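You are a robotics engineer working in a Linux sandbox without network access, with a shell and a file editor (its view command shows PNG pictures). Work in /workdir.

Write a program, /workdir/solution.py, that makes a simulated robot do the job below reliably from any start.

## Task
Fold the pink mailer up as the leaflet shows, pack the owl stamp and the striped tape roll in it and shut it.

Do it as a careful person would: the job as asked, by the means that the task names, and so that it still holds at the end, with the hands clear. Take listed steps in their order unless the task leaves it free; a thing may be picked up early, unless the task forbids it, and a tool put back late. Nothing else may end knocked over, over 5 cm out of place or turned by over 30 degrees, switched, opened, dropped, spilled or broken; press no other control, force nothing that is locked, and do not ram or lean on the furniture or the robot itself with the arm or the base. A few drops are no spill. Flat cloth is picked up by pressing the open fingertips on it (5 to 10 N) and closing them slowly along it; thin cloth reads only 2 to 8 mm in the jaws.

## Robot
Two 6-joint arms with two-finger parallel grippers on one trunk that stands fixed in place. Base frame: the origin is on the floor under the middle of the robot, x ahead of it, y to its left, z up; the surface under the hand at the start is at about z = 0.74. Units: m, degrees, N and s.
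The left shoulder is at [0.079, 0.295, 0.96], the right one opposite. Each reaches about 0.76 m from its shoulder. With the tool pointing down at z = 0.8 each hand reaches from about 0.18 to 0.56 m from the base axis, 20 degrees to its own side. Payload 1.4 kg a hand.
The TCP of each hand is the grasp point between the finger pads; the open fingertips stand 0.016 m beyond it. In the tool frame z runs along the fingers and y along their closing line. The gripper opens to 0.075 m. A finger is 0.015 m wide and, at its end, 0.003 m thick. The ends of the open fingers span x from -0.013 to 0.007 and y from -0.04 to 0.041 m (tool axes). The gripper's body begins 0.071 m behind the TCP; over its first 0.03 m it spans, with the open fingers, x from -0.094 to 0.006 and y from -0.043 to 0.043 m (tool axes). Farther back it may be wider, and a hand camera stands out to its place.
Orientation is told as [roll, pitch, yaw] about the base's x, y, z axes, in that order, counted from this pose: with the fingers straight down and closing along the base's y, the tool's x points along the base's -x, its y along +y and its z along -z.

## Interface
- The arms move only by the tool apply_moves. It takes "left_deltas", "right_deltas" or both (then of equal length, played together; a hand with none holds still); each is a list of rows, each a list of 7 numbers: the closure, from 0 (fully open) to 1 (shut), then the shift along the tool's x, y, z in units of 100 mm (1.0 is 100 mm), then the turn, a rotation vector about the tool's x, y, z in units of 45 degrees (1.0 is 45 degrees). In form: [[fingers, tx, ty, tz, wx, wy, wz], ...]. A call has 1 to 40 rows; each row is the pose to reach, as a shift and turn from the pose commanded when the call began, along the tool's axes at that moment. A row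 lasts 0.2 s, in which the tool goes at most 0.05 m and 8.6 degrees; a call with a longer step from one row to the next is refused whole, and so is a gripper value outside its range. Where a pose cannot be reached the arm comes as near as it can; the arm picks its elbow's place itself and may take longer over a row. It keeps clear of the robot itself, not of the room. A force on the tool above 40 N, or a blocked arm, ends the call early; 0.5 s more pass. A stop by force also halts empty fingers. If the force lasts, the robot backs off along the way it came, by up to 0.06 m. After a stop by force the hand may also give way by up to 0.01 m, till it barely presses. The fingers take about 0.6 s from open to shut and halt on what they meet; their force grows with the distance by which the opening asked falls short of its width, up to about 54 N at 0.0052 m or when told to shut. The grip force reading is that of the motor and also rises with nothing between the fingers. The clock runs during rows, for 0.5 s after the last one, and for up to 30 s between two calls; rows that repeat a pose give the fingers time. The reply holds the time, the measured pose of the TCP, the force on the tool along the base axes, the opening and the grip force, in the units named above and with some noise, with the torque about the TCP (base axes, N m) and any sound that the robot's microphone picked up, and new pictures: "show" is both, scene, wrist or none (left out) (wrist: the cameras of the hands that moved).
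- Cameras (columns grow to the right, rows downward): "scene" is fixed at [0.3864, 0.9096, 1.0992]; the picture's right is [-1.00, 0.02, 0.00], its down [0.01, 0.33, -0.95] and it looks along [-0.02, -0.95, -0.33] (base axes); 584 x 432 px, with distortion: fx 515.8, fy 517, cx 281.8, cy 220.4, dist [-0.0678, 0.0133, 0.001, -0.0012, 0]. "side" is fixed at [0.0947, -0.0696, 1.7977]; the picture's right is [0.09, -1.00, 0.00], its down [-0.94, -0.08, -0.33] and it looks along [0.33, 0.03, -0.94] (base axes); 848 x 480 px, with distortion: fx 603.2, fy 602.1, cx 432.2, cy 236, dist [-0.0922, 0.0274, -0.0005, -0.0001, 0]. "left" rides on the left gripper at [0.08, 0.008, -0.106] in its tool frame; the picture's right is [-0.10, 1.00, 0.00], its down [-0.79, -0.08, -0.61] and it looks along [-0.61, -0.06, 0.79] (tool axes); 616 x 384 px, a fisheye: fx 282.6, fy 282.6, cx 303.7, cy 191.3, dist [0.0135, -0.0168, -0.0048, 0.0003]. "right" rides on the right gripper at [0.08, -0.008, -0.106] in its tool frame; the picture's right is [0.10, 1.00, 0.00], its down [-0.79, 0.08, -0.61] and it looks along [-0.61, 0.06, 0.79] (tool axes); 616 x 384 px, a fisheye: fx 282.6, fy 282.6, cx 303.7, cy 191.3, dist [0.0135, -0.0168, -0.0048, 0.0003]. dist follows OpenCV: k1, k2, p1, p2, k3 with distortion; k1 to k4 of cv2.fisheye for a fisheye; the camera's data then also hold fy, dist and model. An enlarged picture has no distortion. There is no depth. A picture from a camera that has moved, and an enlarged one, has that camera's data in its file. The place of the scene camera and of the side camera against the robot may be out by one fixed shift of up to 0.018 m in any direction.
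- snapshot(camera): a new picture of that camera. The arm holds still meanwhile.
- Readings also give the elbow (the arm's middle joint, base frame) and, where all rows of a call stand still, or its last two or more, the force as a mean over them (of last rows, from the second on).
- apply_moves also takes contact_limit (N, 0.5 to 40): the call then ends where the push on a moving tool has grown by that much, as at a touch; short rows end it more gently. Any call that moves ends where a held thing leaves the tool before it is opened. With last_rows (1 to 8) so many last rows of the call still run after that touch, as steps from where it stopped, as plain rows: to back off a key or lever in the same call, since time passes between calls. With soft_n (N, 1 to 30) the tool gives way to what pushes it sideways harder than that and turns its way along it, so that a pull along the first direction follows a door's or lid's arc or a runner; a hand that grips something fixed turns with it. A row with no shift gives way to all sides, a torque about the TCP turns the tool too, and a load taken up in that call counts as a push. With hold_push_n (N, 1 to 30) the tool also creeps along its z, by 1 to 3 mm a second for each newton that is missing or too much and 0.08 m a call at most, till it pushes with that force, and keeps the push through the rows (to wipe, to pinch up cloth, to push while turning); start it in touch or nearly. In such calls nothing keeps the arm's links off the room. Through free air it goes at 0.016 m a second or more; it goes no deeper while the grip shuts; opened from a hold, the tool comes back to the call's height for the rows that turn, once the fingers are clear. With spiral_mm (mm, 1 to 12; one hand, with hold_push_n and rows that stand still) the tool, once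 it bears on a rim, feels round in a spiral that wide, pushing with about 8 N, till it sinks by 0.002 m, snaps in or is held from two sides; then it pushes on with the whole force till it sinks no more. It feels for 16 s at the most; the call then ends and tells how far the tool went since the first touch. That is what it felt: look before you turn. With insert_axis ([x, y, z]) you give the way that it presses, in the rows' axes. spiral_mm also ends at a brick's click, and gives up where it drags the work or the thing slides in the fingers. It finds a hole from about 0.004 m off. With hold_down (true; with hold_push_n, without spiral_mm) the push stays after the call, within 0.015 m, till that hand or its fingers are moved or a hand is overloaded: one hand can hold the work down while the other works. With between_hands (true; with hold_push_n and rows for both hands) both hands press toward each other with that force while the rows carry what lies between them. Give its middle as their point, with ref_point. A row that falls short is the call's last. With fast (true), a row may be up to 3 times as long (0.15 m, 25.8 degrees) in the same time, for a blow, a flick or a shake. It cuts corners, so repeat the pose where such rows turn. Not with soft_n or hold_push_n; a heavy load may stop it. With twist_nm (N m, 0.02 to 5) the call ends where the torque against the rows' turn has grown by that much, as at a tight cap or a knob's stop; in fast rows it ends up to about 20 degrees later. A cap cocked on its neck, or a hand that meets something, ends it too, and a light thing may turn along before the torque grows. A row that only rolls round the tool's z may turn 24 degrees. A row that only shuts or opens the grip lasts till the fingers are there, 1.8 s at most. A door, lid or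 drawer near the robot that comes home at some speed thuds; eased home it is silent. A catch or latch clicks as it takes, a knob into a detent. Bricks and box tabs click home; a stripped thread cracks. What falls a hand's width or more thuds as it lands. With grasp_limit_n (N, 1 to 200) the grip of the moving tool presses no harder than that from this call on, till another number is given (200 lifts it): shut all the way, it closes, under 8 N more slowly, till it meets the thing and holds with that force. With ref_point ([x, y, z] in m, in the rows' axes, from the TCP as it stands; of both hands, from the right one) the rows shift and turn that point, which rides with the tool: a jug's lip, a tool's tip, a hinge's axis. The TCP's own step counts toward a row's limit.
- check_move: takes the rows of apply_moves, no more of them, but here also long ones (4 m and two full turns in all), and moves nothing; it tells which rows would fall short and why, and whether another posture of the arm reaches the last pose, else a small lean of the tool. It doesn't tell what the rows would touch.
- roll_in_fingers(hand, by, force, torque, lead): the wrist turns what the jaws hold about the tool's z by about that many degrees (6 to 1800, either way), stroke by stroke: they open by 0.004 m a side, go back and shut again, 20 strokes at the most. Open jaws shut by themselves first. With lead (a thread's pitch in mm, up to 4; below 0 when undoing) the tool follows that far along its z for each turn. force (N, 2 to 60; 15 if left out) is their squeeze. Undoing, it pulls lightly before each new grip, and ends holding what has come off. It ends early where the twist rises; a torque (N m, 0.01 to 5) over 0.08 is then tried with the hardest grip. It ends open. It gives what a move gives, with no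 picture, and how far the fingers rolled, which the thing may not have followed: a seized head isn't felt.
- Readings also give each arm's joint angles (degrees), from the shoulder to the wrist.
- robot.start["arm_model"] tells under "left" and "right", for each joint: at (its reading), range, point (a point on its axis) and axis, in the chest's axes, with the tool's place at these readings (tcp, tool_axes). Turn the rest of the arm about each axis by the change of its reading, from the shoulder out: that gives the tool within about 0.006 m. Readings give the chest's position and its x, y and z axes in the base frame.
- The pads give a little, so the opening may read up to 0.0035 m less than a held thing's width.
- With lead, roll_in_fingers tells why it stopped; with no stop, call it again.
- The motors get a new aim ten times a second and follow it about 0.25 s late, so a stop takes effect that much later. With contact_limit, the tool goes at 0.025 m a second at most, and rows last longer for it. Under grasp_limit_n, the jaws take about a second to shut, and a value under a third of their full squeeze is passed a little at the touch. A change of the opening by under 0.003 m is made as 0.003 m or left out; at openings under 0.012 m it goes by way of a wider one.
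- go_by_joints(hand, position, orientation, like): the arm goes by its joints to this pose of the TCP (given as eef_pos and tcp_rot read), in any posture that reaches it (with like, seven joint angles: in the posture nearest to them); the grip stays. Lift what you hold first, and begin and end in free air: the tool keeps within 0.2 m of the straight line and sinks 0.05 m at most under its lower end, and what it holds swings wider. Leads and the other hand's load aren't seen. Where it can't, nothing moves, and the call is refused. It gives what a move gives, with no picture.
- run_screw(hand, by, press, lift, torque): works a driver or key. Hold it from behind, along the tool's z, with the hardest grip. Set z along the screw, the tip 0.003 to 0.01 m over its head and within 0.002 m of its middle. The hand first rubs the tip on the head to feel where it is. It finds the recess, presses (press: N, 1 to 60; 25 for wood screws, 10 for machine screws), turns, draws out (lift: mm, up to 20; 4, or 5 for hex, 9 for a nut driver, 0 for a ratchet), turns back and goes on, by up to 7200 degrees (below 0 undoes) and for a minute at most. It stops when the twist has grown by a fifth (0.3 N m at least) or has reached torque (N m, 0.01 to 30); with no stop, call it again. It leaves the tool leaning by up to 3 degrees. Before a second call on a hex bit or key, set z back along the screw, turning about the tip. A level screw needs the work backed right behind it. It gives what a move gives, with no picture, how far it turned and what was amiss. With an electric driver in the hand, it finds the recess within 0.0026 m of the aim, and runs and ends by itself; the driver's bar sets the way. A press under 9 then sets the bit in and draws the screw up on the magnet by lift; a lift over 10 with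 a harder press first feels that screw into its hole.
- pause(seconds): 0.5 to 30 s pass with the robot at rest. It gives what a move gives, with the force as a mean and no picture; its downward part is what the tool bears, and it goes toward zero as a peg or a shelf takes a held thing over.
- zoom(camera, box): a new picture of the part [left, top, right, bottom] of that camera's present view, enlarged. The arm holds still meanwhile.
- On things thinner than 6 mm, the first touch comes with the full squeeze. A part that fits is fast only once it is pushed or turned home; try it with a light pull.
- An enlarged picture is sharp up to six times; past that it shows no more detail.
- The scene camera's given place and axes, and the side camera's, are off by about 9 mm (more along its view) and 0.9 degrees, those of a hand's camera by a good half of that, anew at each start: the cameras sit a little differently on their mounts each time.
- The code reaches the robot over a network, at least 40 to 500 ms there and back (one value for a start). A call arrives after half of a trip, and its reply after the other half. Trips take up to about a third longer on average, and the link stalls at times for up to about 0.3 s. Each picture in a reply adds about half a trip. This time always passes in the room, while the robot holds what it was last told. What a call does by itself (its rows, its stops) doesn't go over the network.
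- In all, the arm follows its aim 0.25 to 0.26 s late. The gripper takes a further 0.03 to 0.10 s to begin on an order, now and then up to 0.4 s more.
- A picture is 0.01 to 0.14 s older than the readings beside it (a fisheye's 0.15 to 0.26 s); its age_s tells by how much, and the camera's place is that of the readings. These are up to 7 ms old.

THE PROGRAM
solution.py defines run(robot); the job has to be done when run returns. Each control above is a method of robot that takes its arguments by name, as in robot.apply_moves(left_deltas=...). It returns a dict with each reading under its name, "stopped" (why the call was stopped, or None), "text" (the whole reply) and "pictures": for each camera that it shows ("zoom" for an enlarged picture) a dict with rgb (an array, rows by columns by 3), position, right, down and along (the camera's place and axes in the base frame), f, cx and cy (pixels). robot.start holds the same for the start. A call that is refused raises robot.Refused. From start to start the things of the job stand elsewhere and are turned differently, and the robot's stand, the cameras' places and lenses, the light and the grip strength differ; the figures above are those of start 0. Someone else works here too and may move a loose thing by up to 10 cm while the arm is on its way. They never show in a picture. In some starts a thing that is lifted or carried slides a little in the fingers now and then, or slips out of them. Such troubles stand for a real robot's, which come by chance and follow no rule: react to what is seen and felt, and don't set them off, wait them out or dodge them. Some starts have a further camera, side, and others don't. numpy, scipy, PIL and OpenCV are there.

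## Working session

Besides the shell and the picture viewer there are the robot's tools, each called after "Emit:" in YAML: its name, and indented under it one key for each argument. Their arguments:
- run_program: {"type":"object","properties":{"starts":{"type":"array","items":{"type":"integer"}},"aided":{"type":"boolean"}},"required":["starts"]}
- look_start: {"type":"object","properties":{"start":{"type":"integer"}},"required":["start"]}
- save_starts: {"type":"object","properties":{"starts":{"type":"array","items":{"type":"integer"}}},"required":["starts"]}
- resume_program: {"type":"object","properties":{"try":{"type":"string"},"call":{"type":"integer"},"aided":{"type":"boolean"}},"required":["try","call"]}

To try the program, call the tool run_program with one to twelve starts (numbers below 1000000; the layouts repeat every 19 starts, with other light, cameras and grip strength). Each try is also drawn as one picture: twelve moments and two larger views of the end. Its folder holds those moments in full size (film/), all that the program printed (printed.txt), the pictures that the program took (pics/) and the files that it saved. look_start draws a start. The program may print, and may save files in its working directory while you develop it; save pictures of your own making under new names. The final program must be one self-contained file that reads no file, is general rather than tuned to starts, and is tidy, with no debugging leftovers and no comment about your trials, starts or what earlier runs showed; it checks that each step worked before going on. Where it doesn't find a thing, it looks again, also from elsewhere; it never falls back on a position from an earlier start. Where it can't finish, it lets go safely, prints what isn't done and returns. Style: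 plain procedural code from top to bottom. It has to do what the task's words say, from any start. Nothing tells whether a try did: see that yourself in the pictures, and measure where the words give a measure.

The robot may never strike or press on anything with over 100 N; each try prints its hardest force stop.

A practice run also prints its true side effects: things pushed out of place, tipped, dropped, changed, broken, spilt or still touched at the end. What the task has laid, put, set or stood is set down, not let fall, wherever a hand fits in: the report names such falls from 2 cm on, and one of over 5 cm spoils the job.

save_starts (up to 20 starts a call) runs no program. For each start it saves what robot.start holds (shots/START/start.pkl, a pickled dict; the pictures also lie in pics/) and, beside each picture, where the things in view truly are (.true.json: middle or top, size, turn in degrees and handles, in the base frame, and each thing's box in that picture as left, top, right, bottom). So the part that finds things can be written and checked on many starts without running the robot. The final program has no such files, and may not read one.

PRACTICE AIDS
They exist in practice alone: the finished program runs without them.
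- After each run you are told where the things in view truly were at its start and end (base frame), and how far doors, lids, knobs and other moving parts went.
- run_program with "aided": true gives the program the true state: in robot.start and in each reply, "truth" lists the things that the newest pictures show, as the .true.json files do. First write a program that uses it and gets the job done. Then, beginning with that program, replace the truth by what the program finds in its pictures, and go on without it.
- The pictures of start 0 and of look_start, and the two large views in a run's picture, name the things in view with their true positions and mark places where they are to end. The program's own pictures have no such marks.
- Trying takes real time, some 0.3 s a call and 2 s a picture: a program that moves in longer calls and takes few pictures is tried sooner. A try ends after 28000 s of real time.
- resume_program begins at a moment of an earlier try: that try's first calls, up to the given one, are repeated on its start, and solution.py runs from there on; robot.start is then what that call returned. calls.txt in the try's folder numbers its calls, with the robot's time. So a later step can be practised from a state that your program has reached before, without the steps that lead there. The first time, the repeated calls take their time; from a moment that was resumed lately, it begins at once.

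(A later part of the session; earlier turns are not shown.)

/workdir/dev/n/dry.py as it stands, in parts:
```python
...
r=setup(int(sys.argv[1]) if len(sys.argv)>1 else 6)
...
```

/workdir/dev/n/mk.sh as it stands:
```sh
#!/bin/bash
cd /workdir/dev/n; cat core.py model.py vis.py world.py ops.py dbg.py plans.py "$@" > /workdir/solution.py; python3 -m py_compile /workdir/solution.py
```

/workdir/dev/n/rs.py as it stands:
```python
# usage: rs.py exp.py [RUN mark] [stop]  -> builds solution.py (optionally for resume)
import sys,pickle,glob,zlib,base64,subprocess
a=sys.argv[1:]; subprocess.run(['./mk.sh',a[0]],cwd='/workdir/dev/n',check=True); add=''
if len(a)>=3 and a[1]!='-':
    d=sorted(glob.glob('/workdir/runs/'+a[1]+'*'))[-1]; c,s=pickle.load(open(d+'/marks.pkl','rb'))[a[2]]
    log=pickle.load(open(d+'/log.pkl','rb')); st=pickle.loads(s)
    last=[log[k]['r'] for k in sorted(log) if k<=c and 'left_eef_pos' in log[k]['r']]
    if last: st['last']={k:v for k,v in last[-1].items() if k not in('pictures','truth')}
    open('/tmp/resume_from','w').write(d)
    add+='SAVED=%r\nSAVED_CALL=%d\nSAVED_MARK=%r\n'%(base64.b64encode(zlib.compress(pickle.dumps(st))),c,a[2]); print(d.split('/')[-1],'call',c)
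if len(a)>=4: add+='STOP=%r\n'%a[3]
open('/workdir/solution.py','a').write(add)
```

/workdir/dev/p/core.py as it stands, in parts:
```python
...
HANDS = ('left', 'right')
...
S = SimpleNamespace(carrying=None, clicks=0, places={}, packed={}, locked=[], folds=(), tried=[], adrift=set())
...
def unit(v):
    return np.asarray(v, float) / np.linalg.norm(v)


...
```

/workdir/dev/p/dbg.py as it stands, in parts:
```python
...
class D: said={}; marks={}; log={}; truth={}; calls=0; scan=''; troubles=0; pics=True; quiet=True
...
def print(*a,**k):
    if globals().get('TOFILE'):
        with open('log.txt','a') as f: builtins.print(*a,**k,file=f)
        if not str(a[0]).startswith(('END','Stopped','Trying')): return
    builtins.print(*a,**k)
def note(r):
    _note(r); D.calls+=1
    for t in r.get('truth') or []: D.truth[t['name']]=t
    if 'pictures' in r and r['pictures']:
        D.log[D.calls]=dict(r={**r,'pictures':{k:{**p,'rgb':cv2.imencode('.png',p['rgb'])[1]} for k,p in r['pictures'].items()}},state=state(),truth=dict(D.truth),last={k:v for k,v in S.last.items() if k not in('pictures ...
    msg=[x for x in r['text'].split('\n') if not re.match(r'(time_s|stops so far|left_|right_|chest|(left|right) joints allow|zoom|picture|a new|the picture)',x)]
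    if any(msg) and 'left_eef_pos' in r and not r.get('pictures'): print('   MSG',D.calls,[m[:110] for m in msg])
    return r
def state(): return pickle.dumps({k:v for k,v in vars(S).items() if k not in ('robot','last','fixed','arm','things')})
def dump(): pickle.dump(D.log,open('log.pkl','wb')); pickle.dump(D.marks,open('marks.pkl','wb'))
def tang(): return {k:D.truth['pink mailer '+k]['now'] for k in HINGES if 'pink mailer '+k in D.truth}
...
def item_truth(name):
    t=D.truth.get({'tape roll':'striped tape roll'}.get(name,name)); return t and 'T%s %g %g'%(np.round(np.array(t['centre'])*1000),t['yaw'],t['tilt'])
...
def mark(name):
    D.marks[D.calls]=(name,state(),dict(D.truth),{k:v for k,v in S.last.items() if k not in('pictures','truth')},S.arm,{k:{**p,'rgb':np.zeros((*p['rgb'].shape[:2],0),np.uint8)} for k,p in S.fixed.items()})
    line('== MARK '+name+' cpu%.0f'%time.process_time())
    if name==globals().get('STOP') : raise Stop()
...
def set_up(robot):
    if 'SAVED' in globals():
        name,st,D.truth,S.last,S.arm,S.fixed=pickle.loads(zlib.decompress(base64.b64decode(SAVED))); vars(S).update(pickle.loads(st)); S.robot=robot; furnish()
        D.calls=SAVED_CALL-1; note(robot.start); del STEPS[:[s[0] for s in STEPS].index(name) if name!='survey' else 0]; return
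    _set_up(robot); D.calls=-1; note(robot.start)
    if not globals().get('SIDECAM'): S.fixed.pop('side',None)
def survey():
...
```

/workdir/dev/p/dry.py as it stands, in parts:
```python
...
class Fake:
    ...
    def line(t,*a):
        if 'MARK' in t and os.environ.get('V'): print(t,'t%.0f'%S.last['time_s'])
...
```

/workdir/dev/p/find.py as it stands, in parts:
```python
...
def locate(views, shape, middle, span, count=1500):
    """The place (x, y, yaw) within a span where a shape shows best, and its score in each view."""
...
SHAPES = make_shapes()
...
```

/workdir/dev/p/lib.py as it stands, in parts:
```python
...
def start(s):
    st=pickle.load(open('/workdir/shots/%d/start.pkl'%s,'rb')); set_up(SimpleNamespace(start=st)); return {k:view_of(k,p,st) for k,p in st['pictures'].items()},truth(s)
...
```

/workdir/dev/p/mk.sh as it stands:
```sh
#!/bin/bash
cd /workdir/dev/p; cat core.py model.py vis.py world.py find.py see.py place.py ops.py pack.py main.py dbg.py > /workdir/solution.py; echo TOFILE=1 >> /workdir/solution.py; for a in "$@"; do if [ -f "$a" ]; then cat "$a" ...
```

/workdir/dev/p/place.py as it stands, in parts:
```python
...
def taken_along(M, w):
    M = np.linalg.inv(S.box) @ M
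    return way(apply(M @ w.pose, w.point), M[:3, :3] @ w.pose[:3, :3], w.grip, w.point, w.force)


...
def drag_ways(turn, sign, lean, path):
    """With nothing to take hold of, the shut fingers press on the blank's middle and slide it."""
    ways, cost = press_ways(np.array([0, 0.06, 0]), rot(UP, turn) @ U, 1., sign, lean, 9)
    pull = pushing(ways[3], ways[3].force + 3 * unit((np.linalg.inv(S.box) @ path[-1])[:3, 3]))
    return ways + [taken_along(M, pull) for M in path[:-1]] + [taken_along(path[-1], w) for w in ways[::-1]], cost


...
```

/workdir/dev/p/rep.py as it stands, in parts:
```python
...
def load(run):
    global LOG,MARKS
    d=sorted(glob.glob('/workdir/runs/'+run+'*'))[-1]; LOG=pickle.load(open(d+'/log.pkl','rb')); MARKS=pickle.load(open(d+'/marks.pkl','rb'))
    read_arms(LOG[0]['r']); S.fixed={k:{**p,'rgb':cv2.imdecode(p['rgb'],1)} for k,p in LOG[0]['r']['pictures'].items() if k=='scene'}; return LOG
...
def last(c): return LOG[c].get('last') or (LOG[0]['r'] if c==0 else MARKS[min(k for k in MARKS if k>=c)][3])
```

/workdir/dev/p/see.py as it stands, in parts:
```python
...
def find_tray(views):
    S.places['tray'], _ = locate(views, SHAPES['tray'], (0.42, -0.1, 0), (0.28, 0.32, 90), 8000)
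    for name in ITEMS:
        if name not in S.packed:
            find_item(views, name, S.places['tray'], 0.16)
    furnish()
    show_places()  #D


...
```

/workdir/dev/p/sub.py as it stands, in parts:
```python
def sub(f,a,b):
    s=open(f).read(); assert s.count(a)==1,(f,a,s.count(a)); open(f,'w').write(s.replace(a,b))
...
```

```bash
cd /workdir; for n in $(ls shots | sort -n); do ls shots/$n/pics | grep -q side && echo -n "$n+ " || echo -n "$n- "; done; echo; cat dev/p/rep.py; cat dev/p/rs.py; du -sh runs; df -h /workdir | tail -1; ls -la runs/056_start6/log.pkl
```

```text
0+ 1+ 2+ 3+ 4+ 5+ 6+ 7+ 8+ 9+ 10+ 11+ 12+ 13+ 14+ 15+ 16+ 17+ 18+ 1019+ 1020+ 1021+ 1022+ 1023+ 1024+ 1025+ 1026+ 1027+ 1028+ 1029+ 1030+ 1031+ 1032+ 1033+ 1034+ 1035+ 1036+ 1037+ 
# offline replay of logged pictures: from rep import *; load('052'); v=at(call)
import pickle,glob,sys,os
exec(''.join(open('/workdir/dev/p/%s.py'%k).read() for k in 'core model vis world find see place ops pack main dbg'.split()))
D.pics=False
def load(run):
    global LOG,MARKS
    d=sorted(glob.glob('/workdir/runs/'+run+'*'))[-1]; LOG=pickle.load(open(d+'/log.pkl','rb')); MARKS=pickle.load(open(d+'/marks.pkl','rb'))
    read_arms(LOG[0]['r']); S.fixed={k:{**p,'rgb':cv2.imdecode(p['rgb'],1)} for k,p in LOG[0]['r']['pictures'].items() if k=='scene'}; return LOG
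def restore(c):
    vars(S).update(pickle.loads(LOG[c]['state'])); D.truth=LOG[c]['truth']; furnish(); S.last=last(c)
def raw(c,k=None):
    r=LOG[c]['r']; k=k or list(r['pictures'])[0]; p=r['pictures'][k]
    return ('scene' if k=='zoom' else k),{**p,'rgb':cv2.imdecode(p['rgb'],1)},last(c)
def at(c,k=None): return view_of(*raw(c,k))
def sheet(views,path='/workdir/m.png',w=800):
    ims=[cv2.resize(draw(v),(w,int(w*.62))) for v in views]
    while len(ims)%2: ims.append(ims[0]*0)
    cv2.imwrite(path,np.vstack([np.hstack(ims[i:i+2]) for i in range(0,len(ims),2)]))
def last(c): return LOG[c].get('last') or (LOG[0]['r'] if c==0 else MARKS[min(k for k in MARKS if k>=c)][3])
# usage: rs.py RUN call [setting ...] -> builds solution.py for a resume at the mark at that call (no call: lists the marks)
import sys,pickle,glob,zlib,base64,subprocess
a=sys.argv[1:]; d=sorted(glob.glob('/workdir/runs/'+a[0]+'*'))[-1]; marks=pickle.load(open(d+'/marks.pkl','rb'))
if len(a)<2: print(d,{c:m[0] for c,m in marks.items()}); sys.exit()
subprocess.run(['./mk.sh',*a[2:]],cwd='/workdir/dev/p',check=True)
open('/workdir/solution.py','a').write('SAVED=%r\nSAVED_CALL=%s\n'%(base64.b64encode(zlib.compress(pickle.dumps(marks[int(a[1])]))),a[1])); print(d.split('/')[-1],'call',a[1],marks[int(a[1])][0])
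2.1G	runs
/dev/vda        252G  3.7G   78G   5% /
-rw-r--r-- 1 agent agent 73778755 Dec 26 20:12 runs/056_start6/log.pkl
```

```bash
cd /workdir/dev/p; python3 - <<'E'
from sub import *
sub('place.py',"ways[3].force + 3 * unit(","ways[3].force + 7 * unit(")
sub('place.py',"[taken_along(M, pull) for M in path[:-1]]","[taken_along(M, pull) for M in path]")
sub('see.py',"""    S.places['tray'], _ = locate(views, SHAPES['tray'], (0.42, -0.1, 0), (0.28, 0.32, 90), 8000)
""","""    known = 'tray' in S.places
    place, scores = locate(views, SHAPES['tray'], *((S.places['tray'], (0.11, 0.11, 30)) if known else ((0.42, -0.1, 0), (0.28, 0.32, 90))), 8000)
    print('   tray', np.round(place * [1000, 1000, 1]), scores.round(2), item_truth('tray'))  #D
    if scores.max() > 0.4 or not known:
        S.places['tray'] = place
""")
sub('dbg.py',"""        D.log[D.calls]=dict(r={**r,'pictures':{k:{**p,'rgb':cv2.imencode('.png',p['rgb'])[1]} for k,p in r['pictures'].items()}},state=state(),truth=dict(D.truth),last={k:v for k,v in S.last.items() if k not in('pictures','truth')})
""","""        with open('log.pkl','ab') as f: pickle.dump({D.calls:dict(r={**r,'pictures':{k:{**p,'rgb':cv2.imencode('.png',p['rgb'])[1]} for k,p in r['pictures'].items()}},state=state(),truth=dict(D.truth),last={k:v for k,v in S.last.items() if k not in('pictures','truth')})},f)
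""")
sub('dbg.py',"def dump(): pickle.dump(D.log,open('log.pkl','wb')); pickle.dump","def dump(): pickle.dump")
sub('dbg.py',"    if not globals().get('SIDECAM'): S.fixed.pop('side',None)","    if not globals().get('SIDECAM',int(abs(robot.start['left_eef_pos'][0])*1e4+0.5)%2): S.fixed.pop('side',None)\n    print('cameras',list(S.fixed))")
sub('dbg.py',"    line('== MARK '+name+' cpu%.0f'%time.process_time())","    line('== MARK '+name+' cpu%.0f'%time.process_time()); dump()")
sub('rep.py',"LOG=pickle.load(open(d+'/log.pkl','rb')); MARKS=pickle.load(open(d+'/marks.pkl','rb'))","LOG={}; f=open(d+'/log.pkl','rb'); MARKS=pickle.load(open(d+'/marks.pkl','rb'))\n    while f.peek(1): LOG.update(pickle.load(f))")
sub('rep.py',"if k=='scene'}; return LOG","if k not in HANDS}; return LOG")
sub('rep.py',"return ('scene' if k=='zoom' else k),","return (min(S.fixed,key=lambda n:np.linalg.norm(np.subtract(S.fixed[n]['position'],p['position']))) if k=='zoom' else k),")
E
python3 - <<'E'
import json,glob
print([t['name'] for t in json.load(open('/workdir/shots/0/pics/000_side.true.json'))['things'] if 'mailer' not in t['name']])
E
cat sub.py; ./mk.sh TROUBLES=4; export OMP_NUM_THREADS=1 OPENBLAS_NUM_THREADS=1; python3 dry.py 13 | tail -3 | cut -c1-500; cd /workdir/dev/p; cat > /tmp/t.py <<'E'
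exec(open('/workdir/dev/p/rep.py').read())
import resource
load('056_start0')
cs_=sorted(LOG); 
for c in cs_:
    if 350<=c<=362: print(c,list(LOG[c]['r']['pictures']))
E
python3 /tmp/t.py
```

```text
['owl stamp', 'striped tape roll']
def sub(f,a,b):
    s=open(f).read(); assert s.count(a)==1,(f,a,s.count(a)); open(f,'w').write(s.replace(a,b))
def between(f,a,b,new):
    s=open(f).read(); i=s.index(a); j=s.index(b,i) if b else len(s); open(f,'w').write(s[:i]+new+s[j:])
 car:l56/0 pic:r18/2 put:r18/2 pic:r22/5 put:r29/14  move [0.361 0.163 -123.412] -> [0.38 0.131 -87.982] room 36 cost 4/0 n8 from 4 cost 2
 car:l56/0 cur:r36/0 cur:l37/0 ben:r57/10 clo:l23/3END cpu32 ['shut the lid'] troubles 0
sim 928 real 32
352 ['scene']
353 ['left']
354 ['right']
356 ['left']
```

```bash
cd /workdir; (nohup bash -c 'for i in $(seq 1 60); do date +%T; free -m | sed -n 2p; uptime; sleep 120; done' > /tmp/mon.txt 2>&1 &) ; tail -3 solution.py
```

```text
        dump(); print('END cpu%.0f'%time.process_time(),[m[0][:22] for m in D.marks.values()][-1:],'troubles',D.troubles); line('MARK end')
TOFILE=1
TROUBLES=4
```

Emit:
run_program:
  starts: [38,39,40,41,42,43,45,46,47,48,51,56]
  aided: true

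```text
start 38: the program ran to its end; ended at 854 s after 513 calls; force stops 0; side effects: mailer right front ear is still touched; picture: runs/058_start38/film.png
truly, at the start (base frame, m): pink mailer middle [0.367, 0.23, 0.741], turned -63.0 degrees; owl stamp middle [0.421, -0.137, 0.753], turned -7.0 degrees; pink mailer inside top [0.37, 0.231, 0.743], turned -63.0 degrees; striped tape roll middle [0.438, -0.057, 0.753], turned 168.0 degrees; pink mailer front wall middle [0.293, 0.192, 0.741], turned to 0.0 degrees (shut 90.0, open 0.0); pink mailer left front ear middle [0.245, 0.289, 0.741], turned to -0.0 degrees (shut 90.0, open 0.0); pink mailer right front ear middle [0.343, 0.097, 0.741], turned to -0.0 degrees (shut 90.0, open 0.0); pink mailer left outer wall middle [0.313, 0.337, 0.741], turned to -0.0 degrees (shut 90.0, open 0.0); pink mailer back wall middle [0.441, 0.267, 0.741], turned to -0.0 degrees (shut 90.0, open 0.0); pink mailer right outer wall middle [0.421, 0.122, 0.741], turned to -0.0 degrees (shut 90.0, open 0.0); pink mailer left wall top middle [0.297, 0.368, 0.741], turned to -0.0 degrees (shut 90.0, open 0.0); pink mailer left back ear middle [0.391, 0.362, 0.741], turned to 0.0 degrees (shut 90.0, open 0.0); pink mailer right wall top middle [0.437, 0.091, 0.741], turned to -0.0 degrees (shut 90.0, open 0.0); pink mailer right back ear middle [0.488, 0.17, 0.741], turned to 0.0 degrees (shut 90.0, open 0.0); pink mailer left inner wall middle [0.282, 0.398, 0.741], turned to -0.0 degrees (shut 90.0, open 0.0); pink mailer right inner wall middle [0.452, 0.061, 0.741], turned to -0.0 degrees (shut 90.0, open 0.0)
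truly, at the end (base frame, m): pink mailer middle [0.315, 0.143, 0.743], turned -123.0 degrees; owl stamp middle [0.421, -0.137, 0.753], turned -7.0 degrees; pink mailer inside top [0.318, 0.14, 0.744], turned -123.0 degrees; striped tape roll middle [0.438, -0.057, 0.753], turned 168.0 degrees; pink mailer right back ear middle [0.316, 0.041, 0.779], turned to 90.6 degrees (shut 90.0, open 0.0); pink mailer right outer wall middle [0.25, 0.042, 0.742], turned to 0.9 degrees (shut 90.0, open 0.0); pink mailer right front ear middle [0.237, 0.078, 0.77], turned to 62.3 degrees (shut 90.0, open 0.0); pink mailer right wall top middle [0.231, 0.012, 0.742], turned to -0.7 degrees (shut 90.0, open 0.0); pink mailer back wall middle [0.376, 0.103, 0.765], turned to 45.7 degrees (shut 90.0, open 0.0); pink mailer right inner wall middle [0.213, -0.015, 0.75], turned to 17.0 degrees (shut 90.0, open 0.0); pink mailer right lid wing middle [0.37, -0.013, 0.822], turned to 0.2 degrees (shut 90.0, open 0.0); pink mailer front wall middle [0.272, 0.169, 0.774], turned to 92.6 degrees (shut 90.0, open 0.0); pink mailer lid middle [0.424, 0.071, 0.823], turned to -0.8 degrees (shut 90.0, open 0.0); pink mailer left back ear middle [0.408, 0.184, 0.781], turned to 88.2 degrees (shut 90.0, open 0.0); pink mailer left front ear middle [0.337, 0.228, 0.773], turned to 91.0 degrees (shut 90.0, open 0.0); order tray middle [0.429, -0.098, 0.744], turned -12.0 degrees
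truly, parts that move: pink mailer front wall turns from 90 (shut) to 0 (open) degrees: 0 at the start, 0 to 152.2 on the way, 92.6 at the end; pink mailer left front ear turns from 90 (shut) to 0 (open) degrees: -0 at the start, -48.9 to 172 on the way, 91 at the end; pink mailer right front ear turns from 90 (shut) to 0 (open) degrees: -0 at the start, -48.9 to 172 on the way, 62.3 at the end; pink mailer left outer wall turns from 90 (shut) to 0 (open) degrees: -0 at the start, -0.2 to 48.2 on the way, 16.5 at the end; pink mailer back wall turns from 90 (shut) to 0 (open) degrees: -0 at the start, -0.1 to 91.6 on the way, 45.7 at the end; pink mailer right outer wall turns from 90 (shut) to 0 (open) degrees: -0 at the start, -0.2 to 1.5 on the way, 0.9 at the end; pink mailer left wall top turns from 90 (shut) to 0 (open) degrees: -0 at the start, -0.9 to 12.9 on the way, 0.4 at the end; pink mailer left back ear turns from 90 (shut) to 0 (open) degrees: 0 at the start, 0 to 164.2 on the way, 88.2 at the end
Trying again to lock the sides: the left hand is held up
Trying again to lock the sides: the mailer is not to be seen
Trying again to lock the sides: the mailer is not where it was
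Trying again to lock the sides: the side has sprung open
Stopped: a pose is out of reach. Still to do: lock the sides, pack the stamp and the tape, fold the lid wings, fold the tuck flap, shut the lid.
END crash Traceback (most recent call last):
  File "solution.py", line 2063, in run
    try: _run(robot)
         ~~~~^^^^^^^
  File "solution.py", line 1988, in run
    park(h)
    ~~~~^^^
  File "solution.py", line 471, in park
    travel(h, PARKED[h], S.grip[h] if S.carrying == h else 0.)
    ~~~~~~^^^^^^^^^^^^^^^^^^^^^^^^^^^^^^^^^^^^^^^^^^^^^^^^^^^^
  File "solution.py", line 466, in travel
    play({h: poses}, {h: [grip] * len(poses)})
    ~~~~^^^^^^^^^^^^^^^^^^^^^^^^^^^^^^^^^^^^^^
  File "solution.py", line 355, in play
    raise Trouble('a pose is out of reach')
<run_path>.Trouble: a pose is out of reach

END cpu121 ['fold the front ears in'] troubles 4

start 39: the program ran to its end; ended at 629 s after 324 calls; force stops 0; side effects: none; picture: runs/058_start39/film.png
truly, at the start (base frame, m): pink mailer middle [0.333, 0.11, 0.741], turned -109.0 degrees; owl stamp middle [0.411, -0.25, 0.753], turned -45.0 degrees; pink mailer inside top [0.336, 0.109, 0.743], turned -109.0 degrees; striped tape roll middle [0.474, -0.198, 0.753], turned 130.0 degrees; pink mailer front wall middle [0.254, 0.137, 0.741], turned to 0.0 degrees (shut 90.0, open 0.0); pink mailer right front ear middle [0.22, 0.035, 0.741], turned to -0.0 degrees (shut 90.0, open 0.0); pink mailer right outer wall middle [0.293, -0.003, 0.741], turned to -0.0 degrees (shut 90.0, open 0.0); pink mailer right inner wall middle [0.271, -0.068, 0.741], turned to -0.0 degrees (shut 90.0, open 0.0); pink mailer right wall top middle [0.282, -0.036, 0.741], turned to -0.0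 degrees (shut 90.0, open 0.0); pink mailer back wall middle [0.411, 0.083, 0.741], turned to -0.0 degrees (shut 90.0, open 0.0); pink mailer left front ear middle [0.291, 0.238, 0.741], turned to -0.0 degrees (shut 90.0, open 0.0); pink mailer right back ear middle [0.375, -0.018, 0.741], turned to 0.0 degrees (shut 90.0, open 0.0); order tray middle [0.442, -0.225, 0.744], turned -50.0 degrees; pink mailer left outer wall middle [0.372, 0.224, 0.741], turned to -0.0 degrees (shut 90.0, open 0.0); pink mailer left back ear middle [0.445, 0.185, 0.741], turned to 0.0 degrees (shut 90.0, open 0.0); pink mailer left wall top middle [0.383, 0.257, 0.741], turned to -0.0 degrees (shut 90.0, open 0.0)
truly, at the end (base frame, m): pink mailer middle [0.356, 0.101, 0.776], turned -105.0 degrees; owl stamp middle [0.411, -0.25, 0.753], turned -45.0 degrees; pink mailer inside top [0.36, 0.1, 0.774], turned -105.0 degrees; striped tape roll middle [0.474, -0.198, 0.753], turned 130.0 degrees; pink mailer left front ear middle [0.357, 0.212, 0.838], turned to -13.6 degrees (shut 90.0, open 0.0); pink mailer left inner wall middle [0.411, 0.28, 0.782], turned to 16.7 degrees (shut 90.0, open 0.0); pink mailer left wall top middle [0.397, 0.25, 0.776], turned to -0.5 degrees (shut 90.0, open 0.0); pink mailer left outer wall middle [0.388, 0.217, 0.776], turned to 0.0 degrees (shut 90.0, open 0.0); pink mailer front wall middle [0.333, 0.107, 0.837], turned to 78.4 degrees (shut 90.0, open 0.0); order tray middle [0.442, -0.225, 0.744], turned -50.0 degrees
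truly, parts that move: pink mailer front wall turns from 90 (shut) to 0 (open) degrees: 0 at the start, 0 to 147 on the way, 78.4 at the end; pink mailer right front ear turns from 90 (shut) to 0 (open) degrees: -0 at the start, -27.9 to 172 on the way, 92.6 at the end; pink mailer right outer wall turns from 90 (shut) to 0 (open) degrees: -0 at the start, -0.1 to 0.9 on the way, 0 at the end; pink mailer right inner wall turns from 90 (shut) to 0 (open) degrees: -0 at the start, -0 to 18 on the way, 17.9 at the end; pink mailer right wall top turns from 90 (shut) to 0 (open) degrees: -0 at the start, -0.1 to 1.3 on the way, -0.1 at the end; pink mailer back wall turns from 90 (shut) to 0 (open) degrees: -0 at the start, -0.1 to 87.1 on the way, 41.1 at the end; pink mailer left front ear turns from 90 (shut) to 0 (open) degrees: -0 at the start, -27.9 to -0 on the way, -13.6 at the end; pink mailer right back ear turns from 90 (shut) to 0 (open) degrees: 0 at the start, 0 to 170.2 on the way, 75.6 at the end
Trying again to fold the front ears in: the mailer is not to be seen
Stopped: the mailer is not to be seen. Still to do: fold the front ears in, lock the sides, pack the stamp and the tape, fold the lid wings, fold the tuck flap, shut the lid.
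END cpu62 ['fold the front ears in'] troubles 1

start 40: the program ran to its end; ended at 1029 s after 619 calls; force stops 1, the hardest at 47 N; side effects: mailer right front ear is still touched; mailer right back ear is still touched; mailer flap is still touched; picture: runs/058_start40/film.png
truly, at the start (base frame, m): pink mailer middle [0.302, 0.109, 0.741], turned -70.0 degrees; owl stamp middle [0.4, -0.236, 0.753], turned 85.0 degrees; pink mailer inside top [0.306, 0.111, 0.743], turned -70.0 degrees; striped tape roll middle [0.32, -0.222, 0.753], turned -100.0 degrees; order tray middle [0.361, -0.229, 0.744], turned 80.0 degrees; pink mailer right inner wall middle [0.368, -0.068, 0.741], turned to -0.0 degrees (shut 90.0, open 0.0); pink mailer right wall top middle [0.356, -0.036, 0.741], turned to -0.0 degrees (shut 90.0, open 0.0); pink mailer front wall middle [0.225, 0.081, 0.741], turned to 0.0 degrees (shut 90.0, open 0.0); pink mailer right outer wall middle [0.344, -0.003, 0.741], turned to -0.0 degrees (shut 90.0, open 0.0); pink mailer right front ear middle [0.263, -0.02, 0.741], turned to -0.0 degrees (shut 90.0, open 0.0); pink mailer left front ear middle [0.189, 0.182, 0.741], turned to -0.0 degrees (shut 90.0, open 0.0); pink mailer left outer wall middle [0.261, 0.222, 0.741], turned to -0.0 degrees (shut 90.0, open 0.0); pink mailer back wall middle [0.38, 0.138, 0.741], turned to -0.0 degrees (shut 90.0, open 0.0); pink mailer left wall top middle [0.249, 0.255, 0.741], turned to -0.0 degrees (shut 90.0, open 0.0); pink mailer right back ear middle [0.416, 0.036, 0.741], turned to 0.0 degrees (shut 90.0, open 0.0); pink mailer left back ear middle [0.342, 0.238, 0.741], turned to 0.0 degrees (shut 90.0, open 0.0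)
truly, at the end (base frame, m): pink mailer middle [0.384, 0.069, 0.742], turned -74.0 degrees; owl stamp middle [0.4, -0.236, 0.753], turned 85.0 degrees; pink mailer inside top [0.388, 0.07, 0.744], turned -74.0 degrees; striped tape roll middle [0.32, -0.222, 0.753], turned -100.0 degrees; pink mailer right back ear middle [0.435, -0.003, 0.773], turned to 92.1 degrees (shut 90.0, open 0.0); pink mailer right front ear middle [0.379, -0.019, 0.773], turned to 92.8 degrees (shut 90.0, open 0.0); pink mailer right outer wall middle [0.417, -0.046, 0.743], turned to 0.2 degrees (shut 90.0, open 0.0); pink mailer right wall top middle [0.427, -0.08, 0.743], turned to -0.5 degrees (shut 90.0, open 0.0); pink mailer left lid wing middle [0.409, 0.181, 0.854], turned to 0.7 degrees (shut 90.0, open 0.0); pink mailer left wall top middle [0.361, 0.151, 0.805], turned to 84.7 degrees (shut 90.0, open 0.0); pink mailer back wall middle [0.434, 0.084, 0.773], turned to 89.2 degrees (shut 90.0, open 0.0); pink mailer front wall middle [0.335, 0.055, 0.774], turned to 90.1 degrees (shut 90.0, open 0.0); pink mailer right lid wing middle [0.465, -0.011, 0.855], turned to 0.1 degrees (shut 90.0, open 0.0); pink mailer right inner wall middle [0.436, -0.111, 0.752], turned to 16.8 degrees (shut 90.0, open 0.0); pink mailer left outer wall middle [0.359, 0.154, 0.774], turned to 89.6 degrees (shut 90.0, open 0.0); pink mailer left inner wall middle [0.361, 0.148, 0.775], turned to 94.7 degrees (shut 90.0, open 0.0)
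truly, parts that move: pink mailer right inner wall turns from 90 (shut) to 0 (open) degrees: -0 at the start, -0 to 44.6 on the way, 16.8 at the end; pink mailer right wall top turns from 90 (shut) to 0 (open) degrees: -0 at the start, -1.1 to 1.1 on the way, -0.5 at the end; pink mailer front wall turns from 90 (shut) to 0 (open) degrees: 0 at the start, 0 to 149.8 on the way, 90.1 at the end; pink mailer right outer wall turns from 90 (shut) to 0 (open) degrees: -0 at the start, -0.2 to 1.1 on the way, 0.2 at the end; pink mailer right front ear turns from 90 (shut) to 0 (open) degrees: -0 at the start, -40.1 to 172 on the way, 92.8 at the end; pink mailer left front ear turns from 90 (shut) to 0 (open) degrees: -0 at the start, -40.1 to 172 on the way, 89.4 at the end; pink mailer left outer wall turns from 90 (shut) to 0 (open) degrees: -0 at the start, -0.2 to 90.4 on the way, 89.6 at the end; pink mailer back wall turns from 90 (shut) to 0 (open) degrees: -0 at the start, -0.3 to 90.3 on the way, 89.2 at the end
Trying again to lock the sides: the side has sprung open
Trying again to lock the sides: the side has sprung open
Trying again to lock the sides: the side has sprung open
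Trying again to lock the sides: the mailer is not where it was
Trying again to lock the sides: a move was cut short: stopped in row 2 (left hand): the force on the tool passed its limit at 47 N (the readings are from after the stop); the commanded pose is now the measured one
END cpu151 ['fold the front ears in'] troubles 5

start 41: the program ran to its end; ended at 1281 s after 684 calls; force stops 0; side effects: mailer front is still touched; picture: runs/058_start41/film.png
truly, at the start (base frame, m): pink mailer middle [0.278, 0.13, 0.741], turned -88.0 degrees; owl stamp middle [0.398, -0.223, 0.753], turned 142.0 degrees; pink mailer inside top [0.282, 0.13, 0.743], turned -88.0 degrees; striped tape roll middle [0.342, -0.283, 0.753], turned -43.0 degrees; pink mailer front wall middle [0.196, 0.127, 0.741], turned to 0.0 degrees (shut 90.0, open 0.0); pink mailer right outer wall middle [0.283, 0.01, 0.741], turned to -0.0 degrees (shut 90.0, open 0.0); pink mailer right front ear middle [0.201, 0.019, 0.741], turned to -0.0 degrees (shut 90.0, open 0.0); pink mailer back wall middle [0.362, 0.133, 0.741], turned to -0.0 degrees (shut 90.0, open 0.0); pink mailer right wall top middle [0.284, -0.025, 0.741], turned to -0.0 degrees (shut 90.0, open 0.0); pink mailer right back ear middle [0.364, 0.025, 0.741], turned to 0.0 degrees (shut 90.0, open 0.0); pink mailer left front ear middle [0.193, 0.234, 0.741], turned to -0.0 degrees (shut 90.0, open 0.0); pink mailer left outer wall middle [0.274, 0.25, 0.741], turned to -0.0 degrees (shut 90.0, open 0.0); pink mailer right inner wall middle [0.285, -0.059, 0.741], turned to -0.0 degrees (shut 90.0, open 0.0); pink mailer left back ear middle [0.356, 0.24, 0.741], turned to 0.0 degrees (shut 90.0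, open 0.0); pink mailer left wall top middle [0.273, 0.284, 0.741], turned to -0.0 degrees (shut 90.0, open 0.0); pink mailer lid middle [0.443, 0.135, 0.741], turned to -0.0 degrees (shut 90.0, open 0.0)
truly, at the end (base frame, m): pink mailer middle [0.387, 0.146, 0.765], turned -133.0 degrees; owl stamp middle [0.398, -0.223, 0.753], turned 142.0 degrees; pink mailer inside top [0.39, 0.143, 0.764], turned -133.0 degrees; striped tape roll middle [0.342, -0.283, 0.753], turned -43.0 degrees; pink mailer front wall middle [0.362, 0.17, 0.817], turned to 84.4 degrees (shut 90.0, open 0.0); pink mailer right front ear middle [0.32, 0.095, 0.808], turned to 92.9 degrees (shut 90.0, open 0.0); pink mailer left front ear middle [0.436, 0.218, 0.807], turned to 89.3 degrees (shut 90.0, open 0.0); pink mailer right outer wall middle [0.305, 0.059, 0.765], turned to 0.0 degrees (shut 90.0, open 0.0); pink mailer right back ear middle [0.374, 0.033, 0.772], turned to 72.5 degrees (shut 90.0, open 0.0); pink mailer left inner wall middle [0.48, 0.199, 0.826], turned to 72.8 degrees (shut 90.0, open 0.0); pink mailer back wall middle [0.443, 0.094, 0.751], turned to 44.7 degrees (shut 90.0, open 0.0); pink mailer left outer wall middle [0.47, 0.217, 0.786], turned to 50.8 degrees (shut 90.0, open 0.0); pink mailer right wall top middle [0.281, 0.034, 0.765], turned to -0.2 degrees (shut 90.0, open 0.0); pink mailer left back ear middle [0.495, 0.162, 0.772], turned to 89.2 degrees (shut 90.0, open 0.0); pink mailer left wall top middle [0.493, 0.224, 0.811], turned to 30.3 degrees (shut 90.0, open 0.0); pink mailer right inner wall middle [0.261, 0.008, 0.773], turned to 16.5 degrees (shut 90.0, open 0.0)
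truly, parts that move: pink mailer front wall turns from 90 (shut) to 0 (open) degrees: 0 at the start, 0 to 154.4 on the way, 84.4 at the end; pink mailer right outer wall turns from 90 (shut) to 0 (open) degrees: -0 at the start, -0.2 to 2 on the way, 0 at the end; pink mailer right front ear turns from 90 (shut) to 0 (open) degrees: -0 at the start, -54.6 to 172 on the way, 92.9 at the end; pink mailer back wall turns from 90 (shut) to 0 (open) degrees: -0 at the start, -0.1 to 91.4 on the way, 44.7 at the end; pink mailer right wall top turns from 90 (shut) to 0 (open) degrees: -0 at the start, -0.5 to 2.1 on the way, -0.2 at the end; pink mailer right back ear turns from 90 (shut) to 0 (open) degrees: 0 at the start, 0 to 171.9 on the way, 72.5 at the end; pink mailer left front ear turns from 90 (shut) to 0 (open) degrees: -0 at the start, -56.8 to 172 on the way, 89.3 at the end; pink mailer left outer wall turns from 90 (shut) to 0 (open) degrees: -0 at the start, -0.2 to 90.5 on the way, 50.8 at the end
Trying again to lock the sides: the side has sprung open
Trying again to lock the sides: the side has sprung open
Trying again to lock the sides: the side has sprung open
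Trying again to lock the sides: the side has sprung open
Trying again to lock the sides: the mailer is not to be seen
END cpu275 ['fold the front ears in'] troubles 5

start 42: the program ran to its end; ended at 839 s after 502 calls; force stops 0; side effects: none; picture: runs/058_start42/film.png
truly, at the start (base frame, m): pink mailer middle [0.31, 0.173, 0.741], turned -79.0 degrees; owl stamp middle [0.464, -0.177, 0.753], turned -169.0 degrees; pink mailer inside top [0.314, 0.174, 0.743], turned -79.0 degrees; striped tape roll middle [0.473, -0.258, 0.753], turned 6.0 degrees; pink mailer back wall middle [0.391, 0.189, 0.741], turned to -0.0 degrees (shut 90.0, open 0.0); pink mailer left back ear middle [0.369, 0.294, 0.741], turned to 0.0 degrees (shut 90.0, open 0.0); pink mailer left outer wall middle [0.287, 0.291, 0.741], turned to -0.0 degrees (shut 90.0, open 0.0); pink mailer front wall middle [0.229, 0.157, 0.741], turned to 0.0 degrees (shut 90.0, open 0.0); pink mailer left wall top middle [0.28, 0.325, 0.741], turned to -0.0 degrees (shut 90.0, open 0.0); pink mailer lid middle [0.471, 0.205, 0.741], turned to -0.0 degrees (shut 90.0, open 0.0); pink mailer left front ear middle [0.209, 0.263, 0.741], turned to -0.0 degrees (shut 90.0, open 0.0); pink mailer right back ear middle [0.411, 0.083, 0.741], turned to 0.0 degrees (shut 90.0, open 0.0); pink mailer right outer wall middle [0.333, 0.055, 0.741], turned to -0.0 degrees (shut 90.0, open 0.0); pink mailer left lid wing middle [0.452, 0.303, 0.741], turned to 0.0 degrees (shut 90.0, open 0.0); pink mailer left inner wall middle [0.273, 0.358, 0.741], turned to -0.0 degrees (shut 90.0, open 0.0); pink mailer right inner wall middle [0.346, -0.012, 0.741], turned to -0.0 degrees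 (shut 90.0, open 0.0)
truly, at the end (base frame, m): pink mailer middle [0.318, 0.131, 0.776], turned -77.0 degrees; owl stamp middle [0.464, -0.177, 0.753], turned -169.0 degrees; pink mailer inside top [0.322, 0.132, 0.775], turned -77.0 degrees; striped tape roll middle [0.473, -0.258, 0.753], turned 6.0 degrees; pink mailer left wall top middle [0.319, 0.268, 0.812], turned to 40.6 degrees (shut 90.0, open 0.0); pink mailer left inner wall middle [0.336, 0.244, 0.825], turned to 66.6 degrees (shut 90.0, open 0.0); pink mailer left front ear middle [0.296, 0.214, 0.821], turned to 89.3 degrees (shut 90.0, open 0.0); pink mailer left outer wall middle [0.307, 0.242, 0.793], turned to 45.9 degrees (shut 90.0, open 0.0); pink mailer front wall middle [0.299, 0.127, 0.835], turned to 85.1 degrees (shut 90.0, open 0.0); pink mailer left back ear middle [0.365, 0.23, 0.764], turned to 89.6 degrees (shut 90.0, open 0.0); order tray middle [0.468, -0.217, 0.744], turned -174.0 degrees
truly, parts that move: pink mailer back wall turns from 90 (shut) to 0 (open) degrees: -0 at the start, -0.1 to 87.5 on the way, 42.3 at the end; pink mailer left back ear turns from 90 (shut) to 0 (open) degrees: 0 at the start, 0 to 165.1 on the way, 89.6 at the end; pink mailer left outer wall turns from 90 (shut) to 0 (open) degrees: -0 at the start, -0.2 to 90.4 on the way, 45.9 at the end; pink mailer front wall turns from 90 (shut) to 0 (open) degrees: 0 at the start, 0 to 153.5 on the way, 85.1 at the end; pink mailer left wall top turns from 90 (shut) to 0 (open) degrees: -0 at the start, -0.6 to 74.9 on the way, 40.6 at the end; pink mailer lid turns from 90 (shut) to 0 (open) degrees: -0 at the start, -1 to 0.2 on the way, -0.8 at the end; pink mailer left front ear turns from 90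 (shut) to 0 (open) degrees: -0 at the start, -53.6 to 172 on the way, 89.3 at the end; pink mailer right back ear turns from 90 (shut) to 0 (open) degrees: 0 at the start, 0 to 169 on the way, 79.5 at the end
Trying again to lock the sides: the side has sprung open
Trying again to lock the sides: the mailer is not where it was
Trying again to lock the sides: the mailer is not to be seen
Stopped: the mailer is not to be seen. Still to do: lock the sides, pack the stamp and the tape, fold the lid wings, fold the tuck flap, shut the lid.
END cpu111 ['fold the front ears in'] troubles 3

start 43: the program ran to its end; ended at 949 s after 513 calls; force stops 0; side effects: mailer left front ear is still touched; picture: runs/058_start43/film.png
truly, at the start (base frame, m): pink mailer middle [0.28, 0.142, 0.741], turned -58.0 degrees; owl stamp middle [0.267, -0.184, 0.753], turned -125.0 degrees; pink mailer inside top [0.283, 0.144, 0.743], turned -58.0 degrees; striped tape roll middle [0.331, -0.237, 0.753], turned 50.0 degrees; pink mailer right outer wall middle [0.343, 0.04, 0.741], turned to -0.0 degrees (shut 90.0, open 0.0); pink mailer back wall middle [0.35, 0.186, 0.741], turned to -0.0 degrees (shut 90.0, open 0.0); order tray middle [0.298, -0.21, 0.744], turned -130.0 degrees; pink mailer right back ear middle [0.406, 0.094, 0.741], turned to 0.0 degrees (shut 90.0, open 0.0); pink mailer front wall middle [0.21, 0.098, 0.741], turned to 0.0 degrees (shut 90.0, open 0.0); pink mailer right wall top middle [0.362, 0.011, 0.741], turned to -0.0 degrees (shut 90.0, open 0.0); pink mailer right front ear middle [0.268, 0.007, 0.741], turned to -0.0 degrees (shut 90.0, open 0.0); pink mailer right inner wall middle [0.38, -0.018, 0.741], turned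 to -0.0 degrees (shut 90.0, open 0.0); pink mailer lid middle [0.419, 0.229, 0.741], turned to -0.0 degrees (shut 90.0, open 0.0); pink mailer right lid wing middle [0.472, 0.145, 0.741], turned to 0.0 degrees (shut 90.0, open 0.0); pink mailer left outer wall middle [0.216, 0.243, 0.741], turned to -0.0 degrees (shut 90.0, open 0.0); pink mailer left back ear middle [0.291, 0.276, 0.741], turned to 0.0 degrees (shut 90.0, open 0.0)
truly, at the end (base frame, m): pink mailer middle [0.396, 0.129, 0.748], turned -83.0 degrees; owl stamp middle [0.267, -0.184, 0.753], turned -125.0 degrees; pink mailer inside top [0.4, 0.129, 0.749], turned -83.0 degrees; striped tape roll middle [0.331, -0.237, 0.753], turned 50.0 degrees; pink mailer left front ear middle [0.354, 0.222, 0.771], turned to 62.2 degrees (shut 90.0, open 0.0); pink mailer left back ear middle [0.415, 0.219, 0.772], turned to 88.4 degrees (shut 90.0, open 0.0); pink mailer front wall middle [0.345, 0.125, 0.779], turned to 91.1 degrees (shut 90.0, open 0.0); pink mailer left outer wall middle [0.382, 0.248, 0.741], turned to 4.1 degrees (shut 90.0, open 0.0); pink mailer back wall middle [0.448, 0.137, 0.779], turned to 88.6 degrees (shut 90.0, open 0.0); pink mailer left lid wing middle [0.437, 0.242, 0.853], turned to 0.2 degrees (shut 90.0, open 0.0); pink mailer left wall top middle [0.378, 0.282, 0.741], turned to -0.3 degrees (shut 90.0, open 0.0); pink mailer lid middle [0.449, 0.143, 0.86], turned to -0.1 degrees (shut 90.0, open 0.0); pink mailer left inner wall middle [0.374, 0.315, 0.75], turned to 16.7 degrees (shut 90.0, open 0.0); pink mailer right inner wall middle [0.405, 0.05, 0.786], turned to 91.5 degrees (shut 90.0, open 0.0); pink mailer right wall top middle [0.405, 0.049, 0.817], turned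 to 87.9 degrees (shut 90.0, open 0.0); pink mailer right front ear middle [0.378, 0.043, 0.783], turned to 89.5 degrees (shut 90.0, open 0.0)
truly, parts that move: pink mailer right outer wall turns from 90 (shut) to 0 (open) degrees: -0 at the start, -0.2 to 90.5 on the way, 89.6 at the end; pink mailer back wall turns from 90 (shut) to 0 (open) degrees: -0 at the start, -0.1 to 88.8 on the way, 88.6 at the end; pink mailer right back ear turns from 90 (shut) to 0 (open) degrees: 0 at the start, 0 to 172 on the way, 89.4 at the end; pink mailer front wall turns from 90 (shut) to 0 (open) degrees: 0 at the start, 0 to 150 on the way, 91.1 at the end; pink mailer right wall top turns from 90 (shut) to 0 (open) degrees: -0 at the start, -0.5 to 99.4 on the way, 87.9 at the end; pink mailer right front ear turns from 90 (shut) to 0 (open) degrees: -0 at the start, -40.9 to 172 on the way, 89.5 at the end; pink mailer right inner wall turns from 90 (shut) to 0 (open) degrees: -0 at the start, -0.1 to 107.9 on the way, 91.5 at the end; pink mailer lid turns from 90 (shut) to 0 (open) degrees: -0 at the start, -0.2 to 0.2 on the way, -0.1 at the end
Trying again to lock the sides: the side has sprung open
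Trying again to lock the sides: the side has sprung open
Trying again to lock the sides: the side has sprung open
Trying again to lock the sides: the mailer is not where it was
Trying again to lock the sides: the mailer is not where it was
END cpu98 ['fold the front ears in'] troubles 5

start 45: the program ran to its end; ended at 757 s after 382 calls; force stops 0; side effects: none; picture: runs/058_start45/film.png
truly, at the start (base frame, m): pink mailer middle [0.35, 0.209, 0.741], turned -52.0 degrees; owl stamp middle [0.375, -0.128, 0.753], turned -54.0 degrees; pink mailer inside top [0.354, 0.212, 0.743], turned -52.0 degrees; striped tape roll middle [0.446, -0.085, 0.753], turned 121.0 degrees; pink mailer left outer wall middle [0.277, 0.305, 0.741], turned to -0.0 degrees (shut 90.0, open 0.0); pink mailer left front ear middle [0.22, 0.245, 0.741], turned to -0.0 degrees (shut 90.0, open 0.0); pink mailer left wall top middle [0.256, 0.332, 0.741], turned to -0.0 degrees (shut 90.0, open 0.0); pink mailer left back ear middle [0.349, 0.344, 0.741], turned to 0.0 degrees (shut 90.0, open 0.0); pink mailer front wall middle [0.285, 0.159, 0.741], turned to 0.0 degrees (shut 90.0, open 0.0); order tray middle [0.41, -0.107, 0.744], turned -59.0 degrees; pink mailer back wall middle [0.416, 0.26, 0.741], turned to -0.0 degrees (shut 90.0, open 0.0); pink mailer left inner wall middle [0.235, 0.359, 0.741], turned to -0.0 degrees (shut 90.0, open 0.0); pink mailer right front ear middle [0.351, 0.074, 0.741], turned to -0.0 degrees (shut 90.0, open 0.0); pink mailer left lid wing middle [0.42, 0.389, 0.741], turned to 0.0 degrees (shut 90.0, open 0.0); pink mailer lid middle [0.481, 0.31, 0.741], turned to -0.0 degrees (shut 90.0, open 0.0); pink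 mailer right outer wall middle [0.424, 0.114, 0.741], turned to -0.0 degrees (shut 90.0, open 0.0)
truly, at the end (base frame, m): pink mailer middle [0.381, 0.258, 0.777], turned -66.0 degrees; owl stamp middle [0.375, -0.128, 0.753], turned -54.0 degrees; pink mailer inside top [0.385, 0.26, 0.775], turned -66.0 degrees; striped tape roll middle [0.446, -0.085, 0.753], turned 121.0 degrees; pink mailer left front ear middle [0.345, 0.334, 0.822], turned to 92.5 degrees (shut 90.0, open 0.0); pink mailer front wall middle [0.364, 0.25, 0.837], turned to 84.1 degrees (shut 90.0, open 0.0); pink mailer left inner wall middle [0.31, 0.431, 0.784], turned to 17.4 degrees (shut 90.0, open 0.0); pink mailer left wall top middle [0.318, 0.399, 0.777], turned to -0.4 degrees (shut 90.0, open 0.0); pink mailer left outer wall middle [0.332, 0.368, 0.777], turned to 0.0 degrees (shut 90.0, open 0.0); pink mailer left back ear middle [0.408, 0.363, 0.765], turned to 91.5 degrees (shut 90.0, open 0.0); pink mailer right front ear middle [0.415, 0.181, 0.822], turned to 92.3 degrees (shut 90.0, open 0.0); pink mailer left lid wing middle [0.477, 0.412, 0.742], turned to 0.1 degrees (shut 90.0, open 0.0); pink mailer back wall middle [0.445, 0.287, 0.742], turned to 43.1 degrees (shut 90.0, open 0.0); pink mailer right inner wall middle [0.491, 0.153, 0.838], turned to 19.8 degrees (shut 90.0, open 0.0); pink mailer right outer wall middle [0.441, 0.167, 0.795], turned to 51.3 degrees (shut 90.0, open 0.0); pink mailer right wall top middle [0.467, 0.154, 0.814], turned to 1.3 degrees (shut 90.0, open 0.0)
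truly, parts that move: pink mailer left outer wall turns from 90 (shut) to 0 (open) degrees: -0 at the start, -0.2 to 0.3 on the way, 0 at the end; pink mailer left front ear turns from 90 (shut) to 0 (open) degrees: -0 at the start, -37.3 to 172 on the way, 92.5 at the end; pink mailer left wall top turns from 90 (shut) to 0 (open) degrees: -0 at the start, -0.5 to 1.5 on the way, -0.4 at the end; pink mailer left back ear turns from 90 (shut) to 0 (open) degrees: 0 at the start, 0 to 164.9 on the way, 91.5 at the end; pink mailer front wall turns from 90 (shut) to 0 (open) degrees: 0 at the start, 0 to 149.2 on the way, 84.1 at the end; pink mailer back wall turns from 90 (shut) to 0 (open) degrees: -0 at the start, -0.2 to 88.5 on the way, 43.1 at the end; pink mailer left inner wall turns from 90 (shut) to 0 (open) degrees: -0 at the start, -0 to 44.6 on the way, 17.4 at the end; pink mailer right front ear turns from 90 (shut) to 0 (open) degrees: -0 at the start, -37.3 to 172 on the way, 92.3 at the end
Trying again to lock the sides: the right hand is held up
Stopped: the mailer is not to be seen. Still to do: lock the sides, pack the stamp and the tape, fold the lid wings, fold the tuck flap, shut the lid.
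END cpu46 ['fold the front ears in'] troubles 1

start 46: the program ran to its end; ended at 981 s after 534 calls; force stops 2, the hardest at 47 N; side effects: mailer left back ear is still touched; mailer right side is still touched; mailer left front ear is still touched; picture: runs/058_start46/film.png
truly, at the start (base frame, m): pink mailer middle [0.391, 0.113, 0.741], turned -68.0 degrees; owl stamp middle [0.464, -0.299, 0.753], turned -38.0 degrees; pink mailer inside top [0.395, 0.114, 0.743], turned -68.0 degrees; striped tape roll middle [0.519, -0.239, 0.753], turned 137.0 degrees; pink mailer front wall middle [0.314, 0.082, 0.741], turned to 0.0 degrees (shut 90.0, open 0.0); pink mailer left front ear middle [0.276, 0.182, 0.741], turned to -0.0 degrees (shut 90.0, open 0.0); pink mailer left outer wall middle [0.347, 0.224, 0.741], turned to -0.0 degrees (shut 90.0, open 0.0); pink mailer right front ear middle [0.355, -0.017, 0.741], turned to -0.0 degrees (shut 90.0, open 0.0); order tray middle [0.491, -0.269, 0.744], turned -43.0 degrees; pink mailer left wall top middle [0.334, 0.257, 0.741], turned to -0.0 degrees (shut 90.0, open 0.0); pink mailer back wall middle [0.468, 0.143, 0.741], turned to -0.0 degrees (shut 90.0, open 0.0); pink mailer right outer wall middle [0.435, 0.001, 0.741], turned to -0.0 degrees (shut 90.0, open 0.0); pink mailer right inner wall middle [0.461, -0.063, 0.741], turned to -0.0 degrees (shut 90.0, open 0.0); pink mailer left back ear middle [0.427, 0.243, 0.741], turned to 0.0 degrees (shut 90.0, open 0.0); pink mailer left inner wall middle [0.322, 0.288, 0.741], turned to -0.0 degrees (shut 90.0, open 0.0); pink mailer right wall top middle [0.448, -0.031, 0.741], turned to -0.0 degrees (shut 90.0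, open 0.0)
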